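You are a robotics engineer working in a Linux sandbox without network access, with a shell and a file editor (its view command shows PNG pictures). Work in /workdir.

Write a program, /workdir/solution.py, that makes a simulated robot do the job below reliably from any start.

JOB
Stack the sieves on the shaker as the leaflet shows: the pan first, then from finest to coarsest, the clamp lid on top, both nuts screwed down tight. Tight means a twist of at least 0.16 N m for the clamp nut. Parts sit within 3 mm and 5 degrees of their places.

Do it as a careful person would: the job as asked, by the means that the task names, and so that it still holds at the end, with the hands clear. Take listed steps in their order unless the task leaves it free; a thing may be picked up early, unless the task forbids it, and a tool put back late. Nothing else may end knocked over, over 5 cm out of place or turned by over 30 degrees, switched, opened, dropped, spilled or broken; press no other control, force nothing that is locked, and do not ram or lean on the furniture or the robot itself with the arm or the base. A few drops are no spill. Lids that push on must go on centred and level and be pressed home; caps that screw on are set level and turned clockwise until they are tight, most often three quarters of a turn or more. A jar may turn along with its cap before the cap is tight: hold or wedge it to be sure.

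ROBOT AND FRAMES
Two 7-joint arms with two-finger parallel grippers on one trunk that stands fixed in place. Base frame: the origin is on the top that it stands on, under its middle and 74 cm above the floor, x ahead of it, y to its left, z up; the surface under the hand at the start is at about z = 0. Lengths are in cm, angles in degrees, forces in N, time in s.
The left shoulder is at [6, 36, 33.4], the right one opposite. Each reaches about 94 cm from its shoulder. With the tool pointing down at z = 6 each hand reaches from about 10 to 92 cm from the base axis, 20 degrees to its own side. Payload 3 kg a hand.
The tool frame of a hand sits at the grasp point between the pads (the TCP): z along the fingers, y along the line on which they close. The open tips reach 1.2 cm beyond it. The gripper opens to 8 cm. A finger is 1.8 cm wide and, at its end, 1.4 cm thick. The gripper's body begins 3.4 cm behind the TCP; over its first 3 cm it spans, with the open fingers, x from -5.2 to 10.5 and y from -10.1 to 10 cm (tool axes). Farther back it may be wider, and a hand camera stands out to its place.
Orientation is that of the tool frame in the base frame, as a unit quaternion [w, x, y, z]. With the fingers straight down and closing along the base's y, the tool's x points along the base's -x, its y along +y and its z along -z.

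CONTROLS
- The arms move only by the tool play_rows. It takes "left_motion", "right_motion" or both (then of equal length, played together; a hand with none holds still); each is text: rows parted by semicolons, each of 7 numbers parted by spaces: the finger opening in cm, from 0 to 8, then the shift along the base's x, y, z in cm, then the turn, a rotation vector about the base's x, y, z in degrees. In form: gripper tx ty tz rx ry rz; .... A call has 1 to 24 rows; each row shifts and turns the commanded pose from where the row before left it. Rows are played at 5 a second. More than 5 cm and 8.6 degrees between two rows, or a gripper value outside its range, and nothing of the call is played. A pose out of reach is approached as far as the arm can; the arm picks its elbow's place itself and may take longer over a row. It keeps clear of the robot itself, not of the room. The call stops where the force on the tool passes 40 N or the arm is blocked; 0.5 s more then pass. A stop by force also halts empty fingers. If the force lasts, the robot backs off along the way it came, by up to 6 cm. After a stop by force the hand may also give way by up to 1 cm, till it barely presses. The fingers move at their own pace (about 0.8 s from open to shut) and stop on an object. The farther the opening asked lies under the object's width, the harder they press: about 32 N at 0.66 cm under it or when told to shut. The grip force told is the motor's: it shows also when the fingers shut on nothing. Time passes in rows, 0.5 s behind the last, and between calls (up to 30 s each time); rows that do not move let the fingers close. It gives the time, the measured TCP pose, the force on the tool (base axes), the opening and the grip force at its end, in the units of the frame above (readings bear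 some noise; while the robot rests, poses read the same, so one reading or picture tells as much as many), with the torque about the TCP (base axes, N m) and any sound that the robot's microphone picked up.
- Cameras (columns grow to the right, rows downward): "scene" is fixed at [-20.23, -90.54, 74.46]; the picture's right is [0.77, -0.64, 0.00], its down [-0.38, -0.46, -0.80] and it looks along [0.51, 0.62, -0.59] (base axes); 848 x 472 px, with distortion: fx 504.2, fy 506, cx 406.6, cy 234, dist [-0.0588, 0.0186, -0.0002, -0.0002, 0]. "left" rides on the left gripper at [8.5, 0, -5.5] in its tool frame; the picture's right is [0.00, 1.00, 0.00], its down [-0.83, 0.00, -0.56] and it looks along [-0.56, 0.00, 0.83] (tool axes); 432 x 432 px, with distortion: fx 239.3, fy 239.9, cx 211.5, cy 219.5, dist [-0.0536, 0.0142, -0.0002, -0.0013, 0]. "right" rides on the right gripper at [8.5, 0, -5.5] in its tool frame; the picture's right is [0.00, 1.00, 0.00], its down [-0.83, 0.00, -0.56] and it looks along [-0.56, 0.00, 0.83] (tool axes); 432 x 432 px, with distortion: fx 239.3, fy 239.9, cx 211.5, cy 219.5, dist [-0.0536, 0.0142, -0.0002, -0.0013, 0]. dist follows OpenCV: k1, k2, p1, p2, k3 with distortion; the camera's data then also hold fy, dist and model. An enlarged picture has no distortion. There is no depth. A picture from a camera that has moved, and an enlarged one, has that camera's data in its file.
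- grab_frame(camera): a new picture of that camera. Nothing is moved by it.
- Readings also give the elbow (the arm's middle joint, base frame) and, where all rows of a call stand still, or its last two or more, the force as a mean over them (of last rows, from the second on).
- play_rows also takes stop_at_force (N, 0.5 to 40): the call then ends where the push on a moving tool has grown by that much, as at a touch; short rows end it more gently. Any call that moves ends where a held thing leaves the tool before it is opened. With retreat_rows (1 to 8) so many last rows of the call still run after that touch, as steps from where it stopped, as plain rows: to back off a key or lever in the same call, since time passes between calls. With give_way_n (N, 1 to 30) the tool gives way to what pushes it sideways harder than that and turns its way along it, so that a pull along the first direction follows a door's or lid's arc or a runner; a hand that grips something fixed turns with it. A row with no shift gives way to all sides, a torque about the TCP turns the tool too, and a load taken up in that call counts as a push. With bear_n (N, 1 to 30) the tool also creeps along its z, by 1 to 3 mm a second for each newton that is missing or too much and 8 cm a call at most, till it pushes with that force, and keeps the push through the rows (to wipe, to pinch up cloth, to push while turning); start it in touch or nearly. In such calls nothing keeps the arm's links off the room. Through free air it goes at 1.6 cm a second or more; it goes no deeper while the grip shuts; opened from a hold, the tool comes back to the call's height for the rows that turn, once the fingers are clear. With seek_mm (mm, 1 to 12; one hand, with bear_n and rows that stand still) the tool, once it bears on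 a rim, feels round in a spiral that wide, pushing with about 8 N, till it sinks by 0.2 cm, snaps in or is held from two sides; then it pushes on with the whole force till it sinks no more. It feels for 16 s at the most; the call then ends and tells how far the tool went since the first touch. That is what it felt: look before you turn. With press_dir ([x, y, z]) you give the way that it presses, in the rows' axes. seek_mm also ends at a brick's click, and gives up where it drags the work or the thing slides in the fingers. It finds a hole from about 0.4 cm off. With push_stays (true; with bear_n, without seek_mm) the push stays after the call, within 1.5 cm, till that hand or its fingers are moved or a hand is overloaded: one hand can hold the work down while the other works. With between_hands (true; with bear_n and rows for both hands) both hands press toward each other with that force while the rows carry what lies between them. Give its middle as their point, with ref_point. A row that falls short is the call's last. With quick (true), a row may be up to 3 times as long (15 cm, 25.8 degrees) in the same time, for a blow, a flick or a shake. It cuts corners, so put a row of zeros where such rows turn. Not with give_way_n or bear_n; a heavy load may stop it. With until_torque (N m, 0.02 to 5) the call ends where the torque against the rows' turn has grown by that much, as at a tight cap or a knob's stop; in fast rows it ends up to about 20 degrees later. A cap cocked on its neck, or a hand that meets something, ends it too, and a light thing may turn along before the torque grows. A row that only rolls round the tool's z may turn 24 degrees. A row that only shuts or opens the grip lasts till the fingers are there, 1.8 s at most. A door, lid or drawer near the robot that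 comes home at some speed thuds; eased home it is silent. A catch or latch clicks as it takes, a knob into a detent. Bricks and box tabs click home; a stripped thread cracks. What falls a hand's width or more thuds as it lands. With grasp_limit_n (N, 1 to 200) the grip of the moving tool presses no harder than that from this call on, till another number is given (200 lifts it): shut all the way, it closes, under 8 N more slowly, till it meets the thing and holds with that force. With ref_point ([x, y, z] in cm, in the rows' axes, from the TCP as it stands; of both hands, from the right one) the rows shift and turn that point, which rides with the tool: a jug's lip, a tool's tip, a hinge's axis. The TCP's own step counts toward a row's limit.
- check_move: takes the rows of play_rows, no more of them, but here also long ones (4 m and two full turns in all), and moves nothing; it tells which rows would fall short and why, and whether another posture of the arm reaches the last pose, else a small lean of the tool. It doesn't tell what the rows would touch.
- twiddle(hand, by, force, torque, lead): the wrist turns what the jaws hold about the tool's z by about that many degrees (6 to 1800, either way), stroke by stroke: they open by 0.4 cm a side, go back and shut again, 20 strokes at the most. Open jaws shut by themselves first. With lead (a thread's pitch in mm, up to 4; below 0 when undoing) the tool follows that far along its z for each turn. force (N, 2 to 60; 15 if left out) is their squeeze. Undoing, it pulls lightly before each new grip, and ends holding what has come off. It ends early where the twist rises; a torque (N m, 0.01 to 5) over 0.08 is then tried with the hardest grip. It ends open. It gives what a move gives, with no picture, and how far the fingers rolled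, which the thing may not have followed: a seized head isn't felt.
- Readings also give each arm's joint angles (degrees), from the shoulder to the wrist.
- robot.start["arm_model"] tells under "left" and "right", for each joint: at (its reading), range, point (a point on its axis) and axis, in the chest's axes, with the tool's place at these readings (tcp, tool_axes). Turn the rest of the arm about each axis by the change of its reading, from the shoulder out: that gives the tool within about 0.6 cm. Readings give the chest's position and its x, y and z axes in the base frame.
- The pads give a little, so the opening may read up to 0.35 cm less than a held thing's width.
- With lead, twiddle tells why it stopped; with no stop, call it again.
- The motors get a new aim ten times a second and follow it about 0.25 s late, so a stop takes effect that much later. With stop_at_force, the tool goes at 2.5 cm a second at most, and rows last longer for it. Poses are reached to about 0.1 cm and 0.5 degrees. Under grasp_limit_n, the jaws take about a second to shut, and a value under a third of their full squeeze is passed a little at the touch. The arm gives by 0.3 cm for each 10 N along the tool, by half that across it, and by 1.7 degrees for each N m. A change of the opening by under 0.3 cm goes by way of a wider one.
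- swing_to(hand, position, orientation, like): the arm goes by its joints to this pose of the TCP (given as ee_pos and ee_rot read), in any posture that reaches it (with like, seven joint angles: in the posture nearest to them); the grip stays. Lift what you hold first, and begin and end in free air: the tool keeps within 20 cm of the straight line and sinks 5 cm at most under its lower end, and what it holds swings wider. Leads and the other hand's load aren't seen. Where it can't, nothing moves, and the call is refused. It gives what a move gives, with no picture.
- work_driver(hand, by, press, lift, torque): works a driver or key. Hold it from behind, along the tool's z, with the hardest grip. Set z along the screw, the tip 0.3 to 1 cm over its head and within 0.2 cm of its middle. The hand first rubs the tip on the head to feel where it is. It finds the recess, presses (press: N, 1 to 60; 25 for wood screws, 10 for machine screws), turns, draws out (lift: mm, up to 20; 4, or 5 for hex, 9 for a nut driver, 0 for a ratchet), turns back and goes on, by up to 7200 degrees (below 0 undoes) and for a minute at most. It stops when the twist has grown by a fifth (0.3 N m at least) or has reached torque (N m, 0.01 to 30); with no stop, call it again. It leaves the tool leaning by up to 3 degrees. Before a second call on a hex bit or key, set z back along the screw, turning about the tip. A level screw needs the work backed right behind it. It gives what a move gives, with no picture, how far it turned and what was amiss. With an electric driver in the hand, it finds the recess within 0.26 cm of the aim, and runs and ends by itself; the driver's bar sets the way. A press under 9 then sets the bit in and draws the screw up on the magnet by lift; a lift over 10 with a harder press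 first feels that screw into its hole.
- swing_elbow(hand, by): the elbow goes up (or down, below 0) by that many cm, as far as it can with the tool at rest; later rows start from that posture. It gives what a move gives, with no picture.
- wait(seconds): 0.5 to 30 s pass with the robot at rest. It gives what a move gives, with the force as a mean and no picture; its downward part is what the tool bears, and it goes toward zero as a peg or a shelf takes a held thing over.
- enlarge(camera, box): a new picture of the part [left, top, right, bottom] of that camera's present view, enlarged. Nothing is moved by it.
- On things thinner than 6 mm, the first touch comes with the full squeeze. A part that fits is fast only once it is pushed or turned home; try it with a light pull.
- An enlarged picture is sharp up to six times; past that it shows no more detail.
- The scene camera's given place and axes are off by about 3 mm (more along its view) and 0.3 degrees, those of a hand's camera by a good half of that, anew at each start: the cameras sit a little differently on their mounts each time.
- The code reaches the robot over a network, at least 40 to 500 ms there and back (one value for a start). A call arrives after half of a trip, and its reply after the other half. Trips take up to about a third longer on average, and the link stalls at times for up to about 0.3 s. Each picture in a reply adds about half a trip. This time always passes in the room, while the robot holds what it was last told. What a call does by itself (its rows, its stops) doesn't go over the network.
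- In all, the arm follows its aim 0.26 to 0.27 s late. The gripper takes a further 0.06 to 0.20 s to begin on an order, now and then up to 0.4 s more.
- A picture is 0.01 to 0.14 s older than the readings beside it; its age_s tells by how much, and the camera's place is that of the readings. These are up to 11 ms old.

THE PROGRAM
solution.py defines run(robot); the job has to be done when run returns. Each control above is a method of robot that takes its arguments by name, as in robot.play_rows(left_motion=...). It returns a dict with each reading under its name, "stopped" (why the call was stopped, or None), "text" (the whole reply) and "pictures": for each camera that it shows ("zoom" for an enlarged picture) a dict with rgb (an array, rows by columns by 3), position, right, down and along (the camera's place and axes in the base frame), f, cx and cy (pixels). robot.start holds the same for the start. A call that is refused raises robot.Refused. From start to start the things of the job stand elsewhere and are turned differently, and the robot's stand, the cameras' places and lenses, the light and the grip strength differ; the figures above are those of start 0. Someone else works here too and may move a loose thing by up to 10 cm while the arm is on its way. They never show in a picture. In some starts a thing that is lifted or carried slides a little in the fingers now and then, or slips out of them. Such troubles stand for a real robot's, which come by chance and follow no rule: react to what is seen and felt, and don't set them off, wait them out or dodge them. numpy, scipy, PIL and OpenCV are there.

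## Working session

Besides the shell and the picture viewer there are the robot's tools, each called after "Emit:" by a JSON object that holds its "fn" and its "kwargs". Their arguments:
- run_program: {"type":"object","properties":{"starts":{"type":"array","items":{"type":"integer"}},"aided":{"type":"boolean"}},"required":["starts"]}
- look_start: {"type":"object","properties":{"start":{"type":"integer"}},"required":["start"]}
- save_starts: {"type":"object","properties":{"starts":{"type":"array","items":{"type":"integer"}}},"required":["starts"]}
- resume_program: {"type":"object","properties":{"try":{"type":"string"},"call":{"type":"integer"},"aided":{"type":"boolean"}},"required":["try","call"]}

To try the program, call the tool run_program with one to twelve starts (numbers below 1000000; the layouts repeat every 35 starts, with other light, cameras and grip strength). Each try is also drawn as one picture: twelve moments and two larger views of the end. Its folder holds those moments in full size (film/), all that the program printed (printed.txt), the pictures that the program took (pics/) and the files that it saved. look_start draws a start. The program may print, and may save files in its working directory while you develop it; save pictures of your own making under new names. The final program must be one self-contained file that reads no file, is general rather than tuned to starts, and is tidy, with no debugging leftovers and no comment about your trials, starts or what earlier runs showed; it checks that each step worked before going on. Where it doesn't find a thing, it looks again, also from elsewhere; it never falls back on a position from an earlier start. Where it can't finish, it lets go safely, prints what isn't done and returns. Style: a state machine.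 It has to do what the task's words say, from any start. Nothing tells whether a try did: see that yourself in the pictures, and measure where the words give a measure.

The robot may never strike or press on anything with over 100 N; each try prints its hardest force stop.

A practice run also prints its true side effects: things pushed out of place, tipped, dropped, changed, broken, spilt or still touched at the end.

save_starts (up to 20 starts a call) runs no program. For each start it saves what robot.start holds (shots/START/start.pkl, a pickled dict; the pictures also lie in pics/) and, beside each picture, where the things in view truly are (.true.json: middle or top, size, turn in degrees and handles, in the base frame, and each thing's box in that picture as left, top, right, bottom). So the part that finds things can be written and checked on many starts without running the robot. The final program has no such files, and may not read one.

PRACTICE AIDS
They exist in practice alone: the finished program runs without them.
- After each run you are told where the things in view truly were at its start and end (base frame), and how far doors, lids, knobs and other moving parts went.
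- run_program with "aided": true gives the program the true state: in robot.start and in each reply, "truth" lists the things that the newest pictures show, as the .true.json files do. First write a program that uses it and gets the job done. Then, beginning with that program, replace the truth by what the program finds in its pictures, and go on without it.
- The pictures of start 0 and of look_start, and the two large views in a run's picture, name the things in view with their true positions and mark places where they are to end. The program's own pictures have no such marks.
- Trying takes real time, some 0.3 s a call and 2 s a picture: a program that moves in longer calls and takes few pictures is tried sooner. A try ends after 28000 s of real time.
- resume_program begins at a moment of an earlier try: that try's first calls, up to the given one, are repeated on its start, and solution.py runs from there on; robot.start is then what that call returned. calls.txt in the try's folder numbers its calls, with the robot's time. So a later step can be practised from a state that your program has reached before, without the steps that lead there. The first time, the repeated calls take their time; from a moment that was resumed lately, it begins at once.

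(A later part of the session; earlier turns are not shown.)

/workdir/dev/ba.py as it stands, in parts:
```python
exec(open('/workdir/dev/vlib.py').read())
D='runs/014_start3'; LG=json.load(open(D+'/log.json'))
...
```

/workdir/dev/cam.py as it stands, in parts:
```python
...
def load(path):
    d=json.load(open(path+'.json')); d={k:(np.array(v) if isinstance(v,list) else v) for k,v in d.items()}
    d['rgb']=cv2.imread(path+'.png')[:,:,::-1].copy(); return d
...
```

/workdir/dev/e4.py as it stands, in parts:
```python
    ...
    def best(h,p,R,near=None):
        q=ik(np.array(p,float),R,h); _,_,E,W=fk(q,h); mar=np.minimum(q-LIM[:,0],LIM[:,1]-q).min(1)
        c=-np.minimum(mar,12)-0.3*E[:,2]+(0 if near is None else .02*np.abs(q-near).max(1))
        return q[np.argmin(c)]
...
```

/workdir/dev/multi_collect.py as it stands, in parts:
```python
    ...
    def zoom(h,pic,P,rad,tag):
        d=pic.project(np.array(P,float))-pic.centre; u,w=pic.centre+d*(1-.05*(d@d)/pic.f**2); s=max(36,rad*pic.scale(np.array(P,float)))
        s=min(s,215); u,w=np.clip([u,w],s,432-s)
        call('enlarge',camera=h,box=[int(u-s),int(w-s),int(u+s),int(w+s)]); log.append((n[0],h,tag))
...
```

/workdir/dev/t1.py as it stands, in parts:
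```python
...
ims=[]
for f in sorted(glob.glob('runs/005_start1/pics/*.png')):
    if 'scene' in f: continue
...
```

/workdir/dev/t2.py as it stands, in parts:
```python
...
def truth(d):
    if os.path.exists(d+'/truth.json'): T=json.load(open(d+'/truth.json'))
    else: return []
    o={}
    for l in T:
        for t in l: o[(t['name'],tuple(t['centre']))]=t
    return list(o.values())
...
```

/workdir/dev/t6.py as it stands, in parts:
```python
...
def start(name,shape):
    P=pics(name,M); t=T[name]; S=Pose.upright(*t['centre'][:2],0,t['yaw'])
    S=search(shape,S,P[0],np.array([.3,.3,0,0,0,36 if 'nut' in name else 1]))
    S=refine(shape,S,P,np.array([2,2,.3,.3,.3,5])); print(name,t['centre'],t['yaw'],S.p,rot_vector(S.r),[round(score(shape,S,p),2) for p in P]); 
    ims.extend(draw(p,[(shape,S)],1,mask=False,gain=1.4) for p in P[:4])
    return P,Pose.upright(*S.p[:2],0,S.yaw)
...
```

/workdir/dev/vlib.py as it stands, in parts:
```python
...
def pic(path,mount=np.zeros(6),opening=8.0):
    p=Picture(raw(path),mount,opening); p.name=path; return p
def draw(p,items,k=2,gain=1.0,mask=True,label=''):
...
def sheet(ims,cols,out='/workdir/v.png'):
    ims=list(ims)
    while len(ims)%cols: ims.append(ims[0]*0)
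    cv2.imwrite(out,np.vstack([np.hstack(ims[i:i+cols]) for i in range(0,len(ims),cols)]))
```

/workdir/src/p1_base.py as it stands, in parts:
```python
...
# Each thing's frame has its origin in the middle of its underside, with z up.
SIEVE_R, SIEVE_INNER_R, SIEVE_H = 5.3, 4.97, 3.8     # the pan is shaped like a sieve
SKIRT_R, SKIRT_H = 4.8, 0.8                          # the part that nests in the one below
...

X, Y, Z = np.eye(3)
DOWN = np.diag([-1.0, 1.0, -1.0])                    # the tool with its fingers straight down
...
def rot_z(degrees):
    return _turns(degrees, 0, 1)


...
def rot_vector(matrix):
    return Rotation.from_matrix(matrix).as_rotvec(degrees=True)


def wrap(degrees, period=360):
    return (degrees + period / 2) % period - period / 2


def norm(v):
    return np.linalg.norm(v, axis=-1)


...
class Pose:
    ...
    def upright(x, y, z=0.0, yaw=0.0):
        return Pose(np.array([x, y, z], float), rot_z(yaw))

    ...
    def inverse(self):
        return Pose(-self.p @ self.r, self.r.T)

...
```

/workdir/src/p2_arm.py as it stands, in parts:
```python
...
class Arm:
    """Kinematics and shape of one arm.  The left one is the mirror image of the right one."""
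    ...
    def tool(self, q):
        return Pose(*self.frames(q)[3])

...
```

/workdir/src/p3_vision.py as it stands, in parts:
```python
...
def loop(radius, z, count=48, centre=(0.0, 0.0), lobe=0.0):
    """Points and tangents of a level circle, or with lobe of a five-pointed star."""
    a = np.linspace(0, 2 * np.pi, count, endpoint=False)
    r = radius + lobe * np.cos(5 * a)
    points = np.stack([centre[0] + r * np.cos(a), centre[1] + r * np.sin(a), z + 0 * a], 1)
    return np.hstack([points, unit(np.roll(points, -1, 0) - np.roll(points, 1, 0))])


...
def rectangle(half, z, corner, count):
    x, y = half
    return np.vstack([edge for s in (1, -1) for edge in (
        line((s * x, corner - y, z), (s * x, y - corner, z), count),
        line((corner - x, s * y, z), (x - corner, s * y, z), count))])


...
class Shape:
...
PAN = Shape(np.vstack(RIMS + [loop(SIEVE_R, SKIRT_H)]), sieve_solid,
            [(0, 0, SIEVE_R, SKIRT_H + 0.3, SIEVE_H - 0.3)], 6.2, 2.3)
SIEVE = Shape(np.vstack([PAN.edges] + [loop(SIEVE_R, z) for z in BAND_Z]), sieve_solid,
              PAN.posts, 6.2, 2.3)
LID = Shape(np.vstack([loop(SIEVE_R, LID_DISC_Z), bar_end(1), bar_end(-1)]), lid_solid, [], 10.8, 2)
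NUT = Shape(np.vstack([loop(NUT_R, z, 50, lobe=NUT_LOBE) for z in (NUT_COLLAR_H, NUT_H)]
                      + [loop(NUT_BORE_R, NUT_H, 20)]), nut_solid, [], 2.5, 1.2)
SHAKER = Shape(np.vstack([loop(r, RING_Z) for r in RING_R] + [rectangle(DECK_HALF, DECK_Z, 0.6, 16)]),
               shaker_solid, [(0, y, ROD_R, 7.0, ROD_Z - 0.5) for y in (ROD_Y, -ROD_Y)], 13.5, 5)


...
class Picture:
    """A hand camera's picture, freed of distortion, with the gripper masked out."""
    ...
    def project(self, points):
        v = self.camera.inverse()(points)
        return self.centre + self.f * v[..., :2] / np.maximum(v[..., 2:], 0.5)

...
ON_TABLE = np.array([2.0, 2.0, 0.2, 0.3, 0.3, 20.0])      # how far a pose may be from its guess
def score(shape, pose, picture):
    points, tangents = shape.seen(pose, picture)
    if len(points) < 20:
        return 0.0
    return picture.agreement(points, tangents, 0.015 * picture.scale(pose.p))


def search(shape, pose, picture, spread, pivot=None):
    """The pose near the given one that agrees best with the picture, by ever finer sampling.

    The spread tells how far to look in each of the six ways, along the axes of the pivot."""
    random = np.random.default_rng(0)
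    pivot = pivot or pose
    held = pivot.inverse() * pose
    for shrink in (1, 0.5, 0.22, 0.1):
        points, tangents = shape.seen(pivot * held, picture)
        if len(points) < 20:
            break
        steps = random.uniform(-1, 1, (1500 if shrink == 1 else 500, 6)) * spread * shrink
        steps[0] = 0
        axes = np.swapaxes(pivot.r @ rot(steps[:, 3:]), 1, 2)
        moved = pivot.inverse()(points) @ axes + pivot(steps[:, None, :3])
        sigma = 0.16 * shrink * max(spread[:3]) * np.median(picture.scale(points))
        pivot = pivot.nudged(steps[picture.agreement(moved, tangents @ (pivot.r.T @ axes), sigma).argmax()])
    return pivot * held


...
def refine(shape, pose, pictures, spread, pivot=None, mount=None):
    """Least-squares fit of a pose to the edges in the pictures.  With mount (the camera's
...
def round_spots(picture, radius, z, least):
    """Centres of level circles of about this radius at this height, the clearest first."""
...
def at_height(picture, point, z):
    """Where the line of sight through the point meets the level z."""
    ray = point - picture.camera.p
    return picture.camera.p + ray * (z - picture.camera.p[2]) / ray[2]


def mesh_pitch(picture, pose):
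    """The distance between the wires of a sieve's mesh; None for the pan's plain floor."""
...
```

View /workdir/v.png

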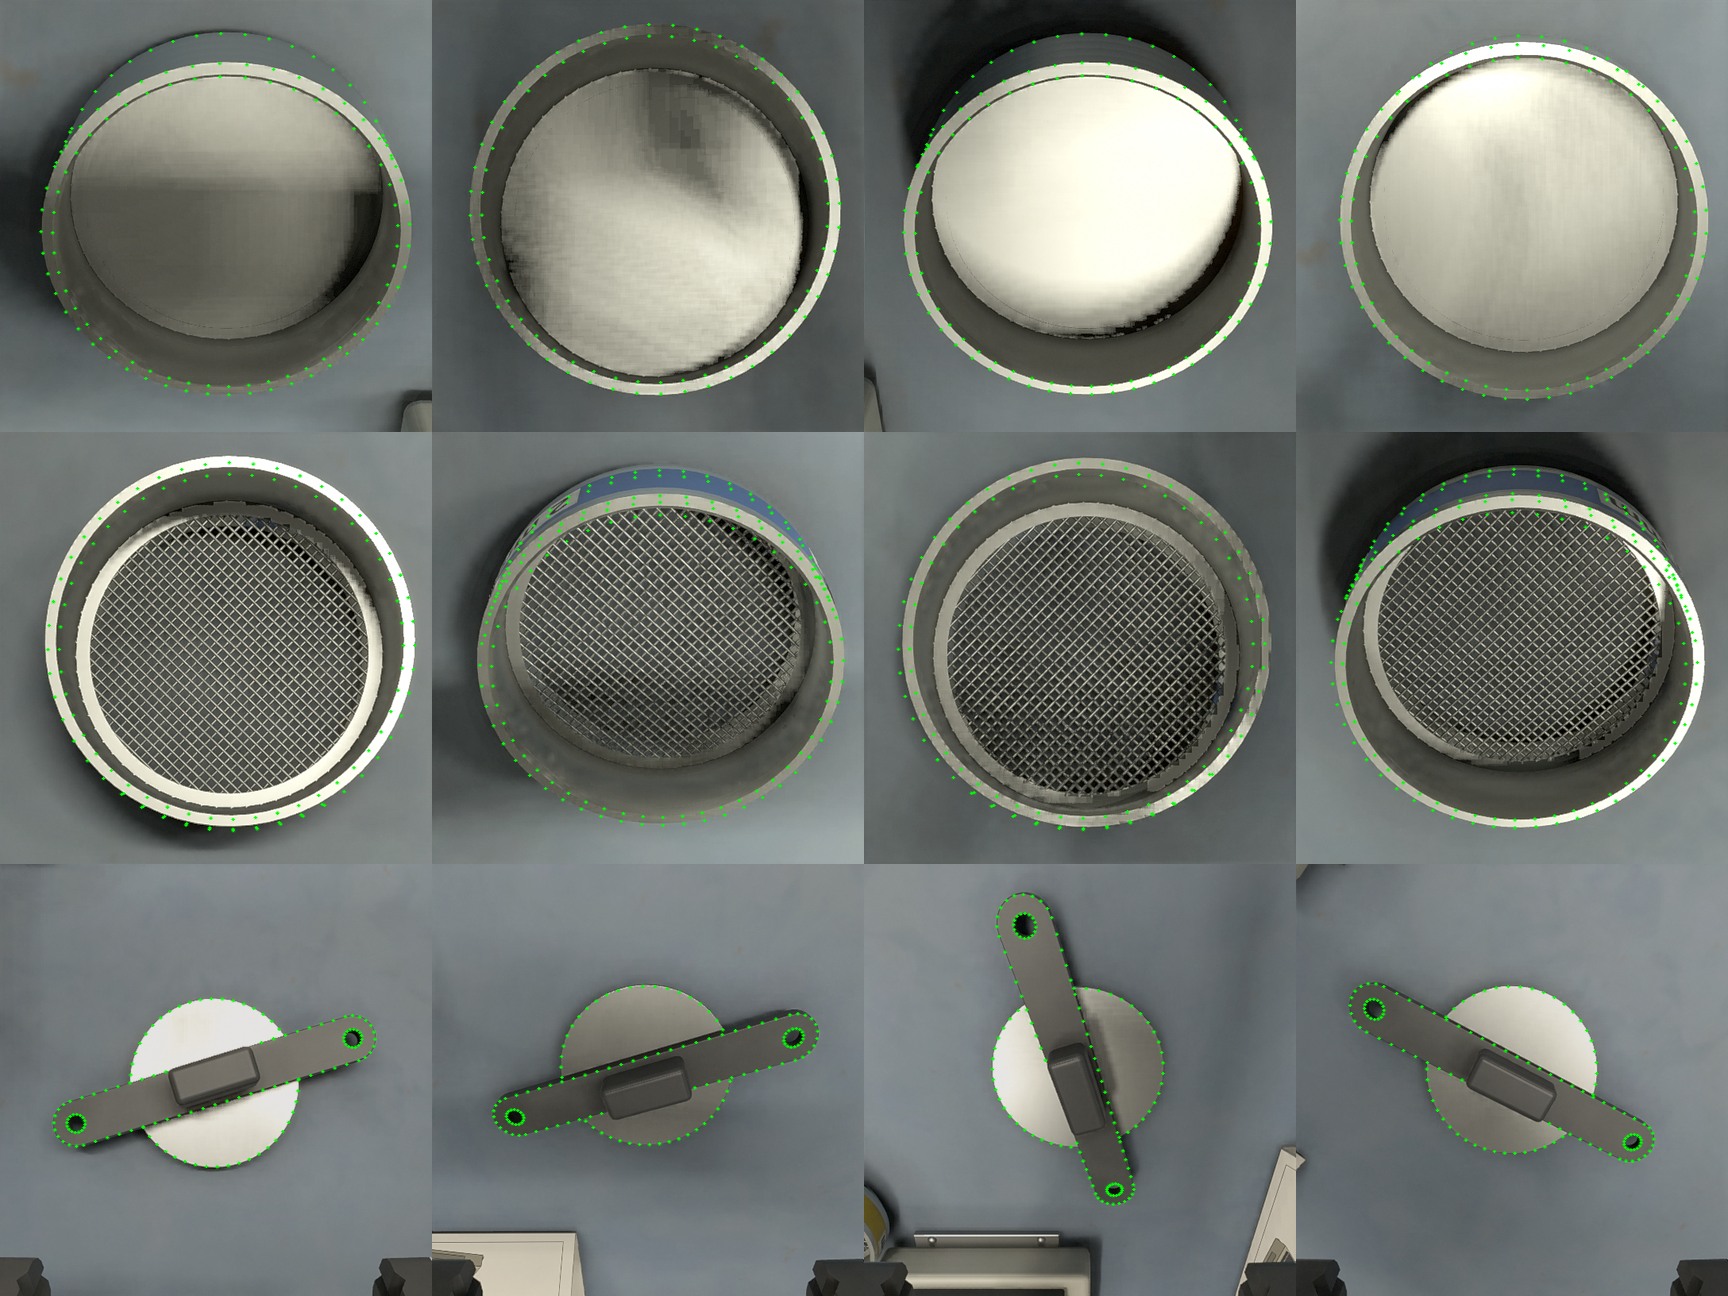

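```bash
cd /workdir && sed -i 's/tangents @ (pivot.r.T @ axes)/tangents @ pivot.r @ axes/' src/p3_vision.py && python - <<'E'
s=open('src/p1_base.py').read()
a=s.index('SIEVE_R, SIEVE_INNER_R'); b=s.index('X, Y, Z = ')
s=s[:a]+'''SIEVE_R, SIEVE_INNER_R, SIEVE_H = 5.32, 5.0, 3.8     # the pan is shaped like a sieve
SKIRT_R, SKIRT_H = 4.85, 0.8                         # the part that nests in the one below
BAND_Z = (1.35, 3.25)                                # the coloured band round a sieve
DECK_HALF, DECK_Z = (6.48, 10.5), 5.1                # the shaker; its rods lie on its y axis
HOUSING_HALF = (8.5, 12.0)
RING_R, RING_Z = (5.0, 5.725), 6.07
ROD_Y, ROD_R, ROD_Z, TIP_R = 8.85, 0.4, 23.9, 0.3
LID_DISC_Z, BAR_Z, BAR_HALF = 1.06, 1.97, 1.4        # the lid; its bar lies on its x axis
HOLE_R, KNOB_HALF, KNOB_Z = 0.54, (2.4, 1.1), 4.2
NUT_R, NUT_LOBE, NUT_BORE_R = 1.76, 0.22, 0.44
NUT_COLLAR_H, NUT_H, THREAD_PITCH = 0.5, 2.0, 0.125
LEAFLET_HALF, LEAFLET_TOP = 21.0, (15.3, 26.5)

'''+s[b:]
open('src/p1_base.py','w').write(s)
s=open('src/p3_vision.py').read()
s=s.replace('BAR_END','ROD_Y')
s=s.replace('''SHAKER = Shape(np.vstack([loop(r, RING_Z) for r in RING_R] + [rectangle(DECK_HALF, DECK_Z, 0.6, 16)]),
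               shaker_solid, [(0, y, ROD_R, 7.0, ROD_Z - 0.5) for y in (ROD_Y, -ROD_Y)], 13.5, 5)''','''SHAKER = Shape(np.vstack([loop(r, RING_Z) for r in RING_R] + [rectangle(DECK_HALF, DECK_Z, 0.6, 16)]
                         + [loop(TIP_R, ROD_Z, 10, (0, y)) for y in (ROD_Y, -ROD_Y)]),
               shaker_solid, [(0, y, ROD_R, 8.0, ROD_Z - 0.5) for y in (ROD_Y, -ROD_Y)], 13.5, 5)''')
open('src/p3_vision.py','w').write(s)
E
python dev/t6.py; cat > dev/t7.py <<'E'
exec(open('/workdir/dev/ba.py').read())
np.set_printoptions(suppress=True,precision=3,linewidth=150)
# nut outline from survey zooms: polar edge radius on the top plane
ims=[]
for d in sorted(glob.glob('runs/013*')):
    T=[t for l in json.load(open(d+'/truth.json')) for t in l if 'nut' in t['name']]
    for f in sorted(glob.glob(d+'/pics/*zoom.png')):
        p=pic(f)
        for t in T:
            c=np.array(t['centre'],float)
            if norm(p.project(c)-216)<40:
                S=search(NUT,Pose.upright(*c[:2],0,t['yaw']),p,np.array([.7,.7,0,0,0,36])); S=refine(NUT,S,[p],ON_TABLE)
                print(f[5:],(S.p-c)[:2],round(wrap(S.yaw-t['yaw'],72),1),round(score(NUT,S,p),2)); im=draw(p,[(NUT,S)],2,mask=False,gain=1.6); u=(p.project(S([0,0,1]))*2).astype(int); ims.append(im[u[1]-160:u[1]+160,u[0]-160:u[0]+160]); break
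sheet(ims[:20],5)
E
python dev/t7.py
```

```text
sieve pan [18.8, -3.1, 1.9] -27.0 [18.864 -3.059  0.019] [  0.125  -0.079 -26.822] [np.float64(0.78), np.float64(0.88), np.float64(0.96), np.float64(0.87), np.float64(0.8)]
rim out          [5.32 3.8 ] -> [5.324 3.814] n 240 inl 0.99 med 0.65
rim in           [5.  3.8] -> [5.014 3.804] n 240 inl 0.95 med 0.68
shoulder         [5.32 0.8 ] -> [5.326 0.802] n 71 inl 0.89 med 0.53
floor            [5.   0.85] -> [4.923 1.164] n 172 inl 0.86 med 0.89
ledge            [4.4  0.85] -> [4.435 0.95 ] n 199 inl 0.59 med 1.10
band0            [5.32 1.35] -> [5.327 0.804] n 72 inl 0.89 med 0.52
band1            [5.32 3.25] -> [5.324 3.814] n 240 inl 0.99 med 0.66
fine sieve [38.1, -24.6, 1.9] -44.0 [ 38.148 -24.484   0.006] [ -0.019  -0.166 -43.129] [np.float64(0.9), np.float64(0.7), np.float64(0.62), np.float64(0.67), np.float64(0.82), np.float64(0.82)]
rim out          [5.32 3.8 ] -> [5.327 3.795] n 288 inl 0.90 med 0.62
rim in           [5.  3.8] -> [5.018 3.776] n 288 inl 0.81 med 0.73
shoulder         [5.32 0.8 ] -> [5.336 0.797] n 73 inl 0.75 med 0.70
floor            [5.   0.85] -> [4.888 1.196] n 224 inl 0.81 med 0.76
ledge            [4.4  0.85] -> [4.425 0.84 ] n 247 inl 0.77 med 0.92
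band0            [5.32 1.35] -> [5.362 1.433] n 75 inl 0.79 med 0.64
band1            [5.32 3.25] -> [5.372 3.337] n 148 inl 0.70 med 0.95
clamp lid [42.6, 41.8, 2.1] -73.0 [42.538 41.763  0.007] [  0.017  -0.049 -72.816] [np.float64(0.91), np.float64(0.91), np.float64(0.91), np.float64(0.89), np.float64(0.87)]
disc             [5.32 1.06] -> [5.323 1.055] n 198 inl 0.98 med 0.28
holes            [8.85 0.54 1.97] -> [8.854 0.536 1.965] n 160 inl 0.95 med 0.32
bar              [1.4  1.97] -> [1.392 1.977] n 204 inl 0.92 med 0.50
ends             [8.8  1.4  1.97] -> [8.857 1.394 1.988] n 90 inl 0.98 med 0.29
knob             [2.3  1.   4.15] -> [2.231 0.997 4.137] n 160 inl 0.92 med 0.67
013_start11/pics/007_zoom.png [ 0.063 -0.428] -0.5 0.82
013_start11/pics/021_zoom.png [0.295 0.248] -0.7 0.86
013_start12/pics/023_zoom.png [ 0.047 -0.069] -0.7 0.8
013_start12/pics/024_zoom.png [-0.046 -0.024] 0.0 0.86
013_start13/pics/006_zoom.png [-0.154 -0.134] -0.9 0.78
013_start13/pics/021_zoom.png [0.207 0.006] -0.2 0.78
013_start18/pics/021_zoom.png [-0.324 -0.207] 0.1 0.75
013_start18/pics/022_zoom.png [-0.117  0.105] -0.1 0.84
013_start19/pics/021_zoom.png [-0.367  0.04 ] 0.6 0.81
013_start19/pics/025_zoom.png [-0.217 -0.087] -0.5 0.81
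013_start23/pics/021_zoom.png [0.156 0.086] -0.3 0.77
013_start23/pics/022_zoom.png [0.117 0.089] 1.5 0.8
013_start3/pics/021_zoom.png [-0.075  0.495] 0.3 0.85
013_start3/pics/022_zoom.png [-0.119  0.416] -0.6 0.83
013_start4/pics/021_zoom.png [-0.011 -0.078] -0.8 0.8
013_start4/pics/024_zoom.png [ 0.056 -0.043] -0.6 0.79
013_start5/pics/021_zoom.png [-0.052  0.201] 0.0 0.83
013_start5/pics/022_zoom.png [-0.129  0.387] -0.1 0.84
013_start6/pics/021_zoom.png [-0.015  0.037] 0.6 0.84
013_start6/pics/022_zoom.png [0.338 0.307] 0.7 0.84
013_start8/pics/023_zoom.png [0.2   0.176] -0.6 0.78
013_start8/pics/024_zoom.png [ 0.201 -0.178] 0.4 0.78
013_start9/pics/008_zoom.png [ 0.166 -0.483] 0.4 0.82
013_start9/pics/021_zoom.png [0.147 0.08 ] 0.4 0.81
```

View /workdir/v.png

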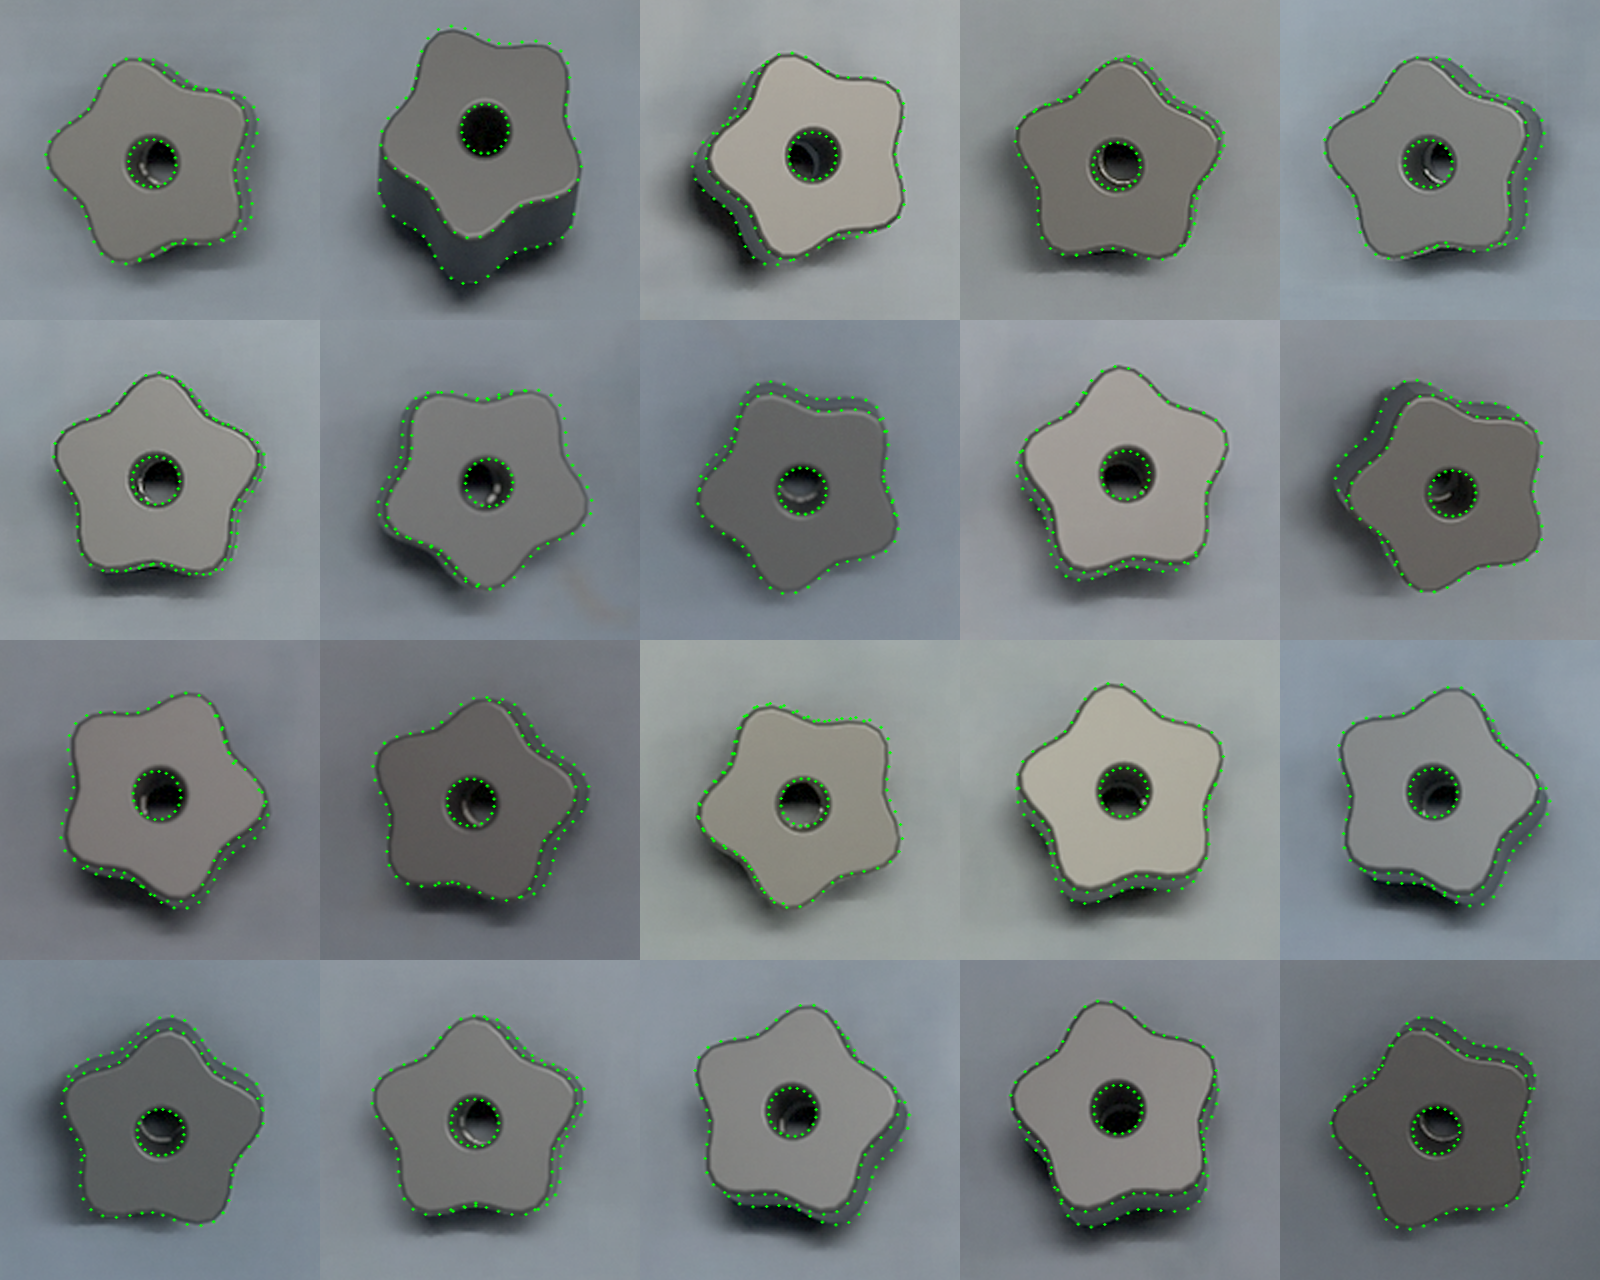

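```bash
cd /workdir && sed -i 's/^NUT_R, NUT_LOBE, NUT_BORE_R = .*/NUT_R, NUT_LOBE, NUT_BORE_R = 1.75, 0.21, 0.47/; s/^BAND_Z = (1.35, 3.25)  /BAND_Z = (1.4, 3.25)   /' src/p1_base.py && cat > dev/t2.py <<'E'
exec(open('/workdir/dev/vlib.py').read())
def truth(d):
    o={}
    for l in json.load(open(d+'/truth.json')):
        for t in l: o[(t['name'],tuple(t['centre']))]=t
    return list(o.values())
KINDS=[('sieve',PAN,SIEVE_H,0),('lid',LID,LID_DISC_Z,90),('shaker',SHAKER,RING_Z,90)]
for d in sorted(glob.glob('runs/013*'))[int(sys.argv[1]):int(sys.argv[2])]:
    T=truth(d); print(d)
    fs=[f for f in sorted(glob.glob(d+'/pics/*.png')) if not '000_' in f and 'zoom' not in f]
    P=[pic(f) for f in fs]; best={i:[] for i in range(len(T))}; false={k:[] for k in('sieve','lid','shaker','nut')}
    for p in P:
        S=round_spots(p,5.2,SIEVE_H,.2); N=round_spots(p,NUT_R,NUT_H,.15)
        for k,s in enumerate(list(S)+list(N)):
            for name,shape,z,yaw in (KINDS if k<len(S) else [('nut',NUT,NUT_H,36)]):
                c=at_height(p,s,z); g=search(shape,Pose.upright(c[0],c[1]),p,np.array([.6,.6,0,0,0,yaw])); sc=score(shape,g,p)
                i=min(range(len(T)),key=lambda i:norm(np.array(T[i]['centre'][:2])-g.p[:2])); e=norm(np.array(T[i]['centre'][:2])-g.p[:2])
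                if e<1 and name in T[i]['name']: best[i].append('%.2f#%d'%(sc,k if k<len(S) else k-len(S)))
                else: false[name].append((round(float(sc),2),int(g.p[0]),int(g.p[1])))
    print('  ',' | '.join('%s %s'%(T[i]['name'].replace(' sieve','').replace('clamp ',''),' '.join(b)) for i,b in best.items() if T[i]['name']!='leaflet'))
    print('   false',' '.join('%s %s'%(k,sorted(v)[::-1][:(5 if k=='shaker' else 2)]) for k,v in false.items()).replace(', ',','))
E
(python dev/t2.py 0 6 > /tmp/a.txt & python dev/t2.py 6 12 > /tmp/b.txt; wait; cat /tmp/a.txt /tmp/b.txt)
cat > dev/t8.py <<'E'
exec(open('/workdir/dev/vlib.py').read())
R={}
for d in sorted(glob.glob('runs/013*')):
    T=[t for l in json.load(open(d+'/truth.json')) for t in l if 'sieve' in t['name']]
    for f in sorted(glob.glob(d+'/pics/*zoom.png')):
        p=pic(f)
        for t in T:
            c=np.array(t['centre'],float)
            if norm(p.project(c)-216)<40:
                S=search(PAN,Pose.upright(*c[:2]),p,np.array([.8,.8,.3,0,0,0])); S=refine(PAN,S,[p],ON_TABLE)
                R.setdefault(t['name'],[]).append('%.2f:%.3f/%.3f'%(score(PAN,S,p),*mesh_pitch(p,S))); break
for k,v in R.items(): print(k,' '.join(v))
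E
python dev/t8.py
```

```text
runs/013_start11
   sieve pan 0.72#3 0.88#1 0.85#0 | finest 0.86#1 0.87#1 | fine 0.77#4 0.81#3 0.84#2 | coarse 0.85#2 0.81#0 0.81#2 | coarsest 0.79#9 0.79#4 0.87#1 | lid 0.83#6 0.84#3 0.87#6 | nut 0.78#0 0.79#0 | nut 0.70#3 0.74#0 0.73#3 0.85#1
   false sieve [(0.96,29,4),(0.95,29,5)] lid [(0.9,32,-35),(0.43,29,7)] shaker [(0.92,30,5),(0.85,30,4),(0.76,30,4),(0.73,30,3),(0.48,32,-31)] nut [(0.57,12,-9),(0.52,40,25)]
runs/013_start12
   finest 0.86#1 0.87#0 | fine 0.77#4 0.89#1 | coarse 0.85#3 0.87#1 0.77#2 | coarsest 0.79#3 0.86#2 | lid 0.79#6 0.84#3 | nut 0.81#0 0.77#1 0.58#1 | nut 0.82#2 0.76#0 | sieve pan 0.84#2 0.84#1 0.81#0
   false sieve [(0.94,34,4),(0.93,34,5)] lid [(0.38,34,8),(0.37,14,24)] shaker [(0.89,35,4),(0.86,35,4),(0.79,35,4),(0.77,35,4),(0.46,22,39)] nut [(0.52,49,33),(0.49,71,20)]
runs/013_start13
   sieve pan 0.85#0 0.80#0 0.81#0 | finest 0.81#5 0.85#1 | fine 0.78#4 0.78#4 0.83#3 | coarse 0.82#3 0.88#0 | coarsest 0.79#2 0.87#1 0.82#1 | lid 0.79#8 0.77#3 | nut 0.77#0 0.64#7 | nut 0.72#1 0.78#0 0.67#0
   false sieve [(0.89,34,15),(0.82,34,16)] lid [(0.88,20,-5),(0.42,50,6)] shaker [(0.87,34,14),(0.8,34,14),(0.78,35,14),(0.47,20,51),(0.46,30,31)] nut [(0.49,42,-18),(0.47,45,-2)]
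runs/013_start18
   sieve pan 0.87#1 0.84#0 0.84#0 | fine 0.89#2 0.74#3 0.90#1 0.81#3 | coarse 0.78#3 0.76#2 0.75#4 | coarsest 0.77#4 0.85#2 0.89#1 | lid 0.80#5 0.82#4 | nut 0.71#2 0.63#3 | nut 0.72#0 0.80#0 | finest 0.79#8 0.85#1
   false sieve [(0.96,29,18),(0.95,29,20)] lid [(0.33,73,28),(0.32,43,6)] shaker [(0.89,29,20),(0.81,29,19),(0.79,29,20),(0.57,43,4),(0.48,13,56)] nut [(0.56,44,-2),(0.53,44,-5)]
runs/013_start19
   sieve pan 0.87#1 0.76#5 0.82#1 0.81#3 | finest 0.79#7 0.87#0 | fine 0.84#3 0.90#2 0.85#0 | coarse 0.84#2 0.85#1 0.86#0 | coarsest 0.78#4 0.87#3 0.86#1 | lid 0.80#5 0.83#3 | nut 0.76#0 0.76#0 0.72#0 | nut 0.74#2 0.67#1 0.46#1
   false sieve [(0.97,34,15),(0.82,34,16)] lid [(0.35,56,5),(0.34,48,-1)] shaker [(0.87,34,15),(0.83,34,15),(0.79,34,14),(0.58,21,56),(0.51,21,21)] nut [(0.53,42,47),(0.47,66,31)]
runs/013_start23
   sieve pan 0.92#1 0.75#6 0.93#0 0.83#0 | fine 0.91#3 0.82#3 0.85#2 | coarse 0.87#2 0.90#2 | coarsest 0.80#4 0.87#1 0.84#1 | lid 0.79#5 0.79#5 | nut 0.75#3 | nut 0.79#2 0.69#0 | finest 0.86#1
   false sieve [(0.96,29,20),(0.95,29,18)] lid [(0.76,8,-34),(0.46,0,0)] shaker [(0.87,30,19),(0.84,30,19),(0.79,30,20),(0.51,39,-2),(0.5,43,19)] nut [(0.48,44,-23),(0.47,76,2)]
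runs/013_start3
   sieve pan 0.84#1 0.78#8 0.84#0 0.83#0 | finest 0.81#4 0.86#0 | fine 0.76#5 0.88#2 0.88#1 | coarse 0.79#2 0.84#1 0.82#4 | coarsest 0.90#3 0.83#3 0.87#1 0.73#4 | lid 0.80#6 0.84#4 | nut 0.77#0 0.67#2 0.50#0 | nut 0.75#1 0.63#1 0.45#1
   false sieve [(0.96,34,14),(0.82,34,16)] lid [(0.38,7,34),(0.37,48,9)] shaker [(0.89,34,14),(0.82,35,15),(0.81,34,14),(0.49,22,28),(0.48,48,4)] nut [(0.51,45,33),(0.47,45,33)]
runs/013_start4
   sieve pan 0.86#1 0.83#0 0.82#2 | finest 0.86#1 | fine 0.81#5 0.90#1 0.87#1 | coarse 0.85#4 0.87#2 0.85#4 | coarsest 0.84#3 0.86#0 0.86#0 | lid 0.83#6 0.81#5 | nut 0.81#0 0.79#0 | nut 0.74#0 0.64#2
   false sieve [(0.96,34,9),(0.85,34,10)] lid [(0.34,66,9),(0.34,38,5)] shaker [(0.86,35,9),(0.85,35,9),(0.81,35,9),(0.49,25,25),(0.48,27,43)] nut [(0.52,42,29),(0.51,35,-20)]
runs/013_start5
   finest 0.80#8 0.86#0 | fine 0.82#3 0.92#1 0.85#1 | coarse 0.85#2 0.87#1 0.72#6 | lid 0.82#6 0.83#4 | nut 0.75#0 0.73#1 0.51#0 | nut 0.74#1 0.70#2 0.51#1 | sieve pan 0.87#1 0.78#5 0.87#0 0.77#3 | coarsest 0.83#4 0.85#2 0.83#0
   false sieve [(0.97,34,9),(0.84,34,11)] lid [(0.45,29,34),(0.44,7,34)] shaker [(0.89,34,9),(0.81,34,9),(0.79,35,9),(0.54,30,30),(0.54,27,54)] nut [(0.5,46,31),(0.46,47,39)]
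runs/013_start6
   sieve pan 0.86#2 0.78#4 0.83#1 0.77#3 | fine 0.75#5 0.86#2 0.89#0 | coarse 0.87#1 0.90#1 | coarsest 0.81#3 0.87#0 0.85#1 | lid 0.79#7 0.84#5 | nut 0.79#1 0.46#1 0.43#1 | nut 0.81#0 0.79#0 | finest 0.78#11 0.86#2
   false sieve [(0.95,29,20),(0.95,29,18)] lid [(0.47,6,7),(0.42,14,5)] shaker [(0.88,29,19),(0.85,30,19),(0.82,29,20),(0.51,23,58),(0.47,28,43)] nut [(0.53,67,17),(0.52,49,38)]
runs/013_start8
   sieve pan 0.77#3 | finest 0.87#1 0.86#0 0.83#2 | fine 0.72#3 0.82#2 | coarse 0.89#0 0.83#1 0.84#1 0.82#5 | coarsest 0.77#8 0.82#1 | lid 0.84#3 0.83#3 0.81#5 | nut 0.79#1 0.74#0 | nut 0.84#0 0.77#1
   false sieve [(0.92,34,-15),(0.83,34,-14)] lid [(0.45,14,-58),(0.41,16,7)] shaker [(0.87,34,-15),(0.85,35,-15),(0.8,34,-15),(0.55,18,3),(0.52,18,7)] nut [(0.53,44,15),(0.52,43,15)]
runs/013_start9
   sieve pan 0.88#1 0.76#7 0.86#0 0.86#0 | finest 0.91#0 | fine 0.83#4 0.90#1 0.85#2 | coarse 0.86#3 0.81#1 0.82#4 | coarsest 0.73#6 0.85#2 0.89#1 | lid 0.71#7 0.74#4 | nut 0.77#0 0.79#0 0.72#0 | nut 0.63#4 0.32#7 0.58#1
   false sieve [(0.97,34,14),(0.85,33,44)] lid [(0.94,20,-5),(0.84,44,-7)] shaker [(0.88,34,14),(0.82,35,14),(0.78,34,14),(0.45,22,-5),(0.44,33,42)] nut [(0.46,43,-10),(0.45,57,41)]
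coarse sieve 0.94:0.338/0.538 0.93:0.432/0.559 0.94:0.488/0.274 0.90:0.606/0.571 0.95:0.331/0.571 0.98:0.393/0.549 0.92:0.436/0.570 0.93:0.336/0.571 0.97:0.439/0.559 0.96:0.376/0.555 0.96:0.815/0.571 0.96:0.409/0.559
finest sieve 0.94:0.420/0.159 0.88:0.444/0.159 0.92:0.763/0.158 0.93:0.400/0.159 0.94:0.382/0.159 0.93:0.428/0.159 0.95:0.548/0.159 0.93:0.209/0.160 0.93:0.412/0.158 0.94:0.652/0.160 0.92:0.376/0.158 0.95:0.257/0.159
sieve pan 0.98:0.003/1.372 0.95:0.003/1.414 0.93:0.003/1.414 0.94:0.003/1.414 0.93:0.002/1.372 0.95:0.002/1.414 0.95:0.002/1.414 0.96:0.004/1.372 0.94:0.002/1.414 0.95:0.002/1.414 0.91:0.003/1.414 0.96:0.002/1.414
fine sieve 0.92:0.547/0.295 0.95:0.541/0.293 0.89:0.762/0.297 0.99:0.302/0.296 0.95:0.482/0.301 0.92:0.498/0.293 0.95:0.539/0.298 0.99:0.345/0.296 0.99:0.465/0.297 0.95:0.507/0.297 0.95:0.676/0.297 0.99:0.391/0.297
coarsest sieve 0.98:0.423/0.992 0.94:0.359/0.970 0.95:0.513/1.000 0.96:0.413/1.099 0.97:0.447/1.000 0.95:0.313/1.099 0.97:0.309/1.099 0.95:0.459/0.992 0.97:0.331/1.050 0.96:0.321/1.109 0.96:0.367/0.992 0.97:0.444/0.992
```

```bash
cd /workdir && cat > dev/t9.py <<'E'
exec(open('/workdir/dev/vlib.py').read())
import pickle
np.set_printoptions(suppress=True,precision=3,linewidth=150)
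for k in range(0,8):
    s=pickle.load(open(f'shots/{k}/start.pkl','rb'))
    for h in('left','right'):
        p=Picture(s['pictures'][h],np.zeros(6),8); w,x,y,z=s[h+'_ee_rot']; R=Rotation.from_quat([x,y,z,w]).as_matrix()
        a=Arm(h,s); t=a.tool(np.array(s[h+'_joint angles']))
        print(k,h[0],p.tool.p-s[h+'_ee_pos'],rot_vector(p.tool.r@R.T),'fk',t.p-s[h+'_ee_pos'],end=' | ')
    print()
ims=[]
def held(f,shape,opening,H,spread):
    p=pic('runs/006_start1/pics/'+f,opening=opening); S=p.tool*H
    S=search(shape,S,p,spread,p.tool); S=refine(shape,S,[p],np.array([.5,.3,.5,2,5,2]),p.tool); h=p.tool.inverse()*S
    print(f,h.p,rot_vector(h.r@H.r.T),round(score(shape,S,p),2)); ims.append(draw(p,[(shape,S)],1,gain=1.6))
for f in('014_right','016_right','020_right'): held(f,SIEVE,.35,Pose(np.array([0,-5.16,2.7]),DOWN),np.array([.5,.2,.6,0,8,0]))
for f in('045_left','049_left'): held(f,LID,2.74,Pose(np.array([0,0,3.17]),DOWN),np.array([.6,.2,.6,0,8,0]))
for f in('076_right','080_right','081_zoom'): held(f,NUT,3.73,Pose(np.array([0,0,1.8]),DOWN@rot_z(180)),np.array([.4,.2,.4,0,5,12]))
sheet(ims,4)
E
python dev/t9.py
```

```text
0 l [-0.05   0.062  0.03 ] [ 0.025 -0.    -0.07 ] fk [-0.081 -0.038 -0.004] | 0 r [ 0.008 -0.077  0.006] [ 0.038  0.025 -0.071] fk [0.004 0.028 0.018] | 
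1 l [ 0.049 -0.006  0.018] [ 0.061  0.013 -0.082] fk [-0.023  0.014  0.014] | 1 r [-0.071 -0.011  0.008] [ 0.073  0.013 -0.053] fk [ 0.002 -0.033 -0.005] | 
2 l [-0.03   0.05   0.005] [ 0.063  0.103 -0.04 ] fk [0.031 0.002 0.001] | 2 r [ 0.03  -0.058  0.024] [ 0.064  0.106 -0.027] fk [0.037 0.022 0.059] | 
3 l [-0.04  -0.078  0.039] [ 0.006  0.005 -0.058] fk [0.04  0.073 0.046] | 3 r [ 0.01   0.099 -0.001] [ 0.004  0.005 -0.075] fk [0.033 0.052 0.019] | 
4 l [-0.054 -0.012  0.024] [-0.035  0.041 -0.058] fk [-0.024 -0.043 -0.039] | 4 r [ 0.016 -0.009 -0.007] [-0.044  0.046 -0.029] fk [-0.009 -0.052  0.045] | 
5 l [0.03  0.005 0.015] [ 0.073  0.103 -0.013] fk [-0.009  0.015  0.051] | 5 r [-0.089  0.058 -0.015] [0.084 0.098 0.   ] fk [0.002 0.033 0.006] | 
6 l [-0.084  0.054  0.044] [0.124 0.041 0.013] fk [ 0.006 -0.034 -0.02 ] | 6 r [ 0.066 -0.022  0.013] [0.122 0.046 0.041] fk [0.038 0.073 0.014] | 
7 l [-0.024  0.021  0.025] [-0.079  0.036 -0.08 ] fk [ 0.026 -0.033 -0.028] | 7 r [-0.005 -0.089  0.012] [-0.056  0.054 -0.092] fk [ 0.021 -0.011  0.022] | 
014_right [ 0.009 -5.241  3.074] [-0.013  0.271  0.062] 0.8
016_right [ 0.011 -5.235  3.096] [-0.247  0.32   0.056] 0.74
020_right [-0.004 -5.233  3.11 ] [-0.228  0.284  0.018] 0.8
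045_left [-0.293  0.051  3.243] [ 0.505  0.064 -0.024] 0.81
049_left [-0.322  0.063  3.243] [ 0.067  0.154 -0.092] 0.83
076_right [ 0.253 -0.131  1.939] [-0.623  2.444  1.214] 0.74
080_right [-0.449 -0.204  2.345] [ 0.189 -0.04   2.49 ] 0.85
081_zoom [-0.416 -0.192  2.309] [0.006 0.18  1.743] 0.77
```

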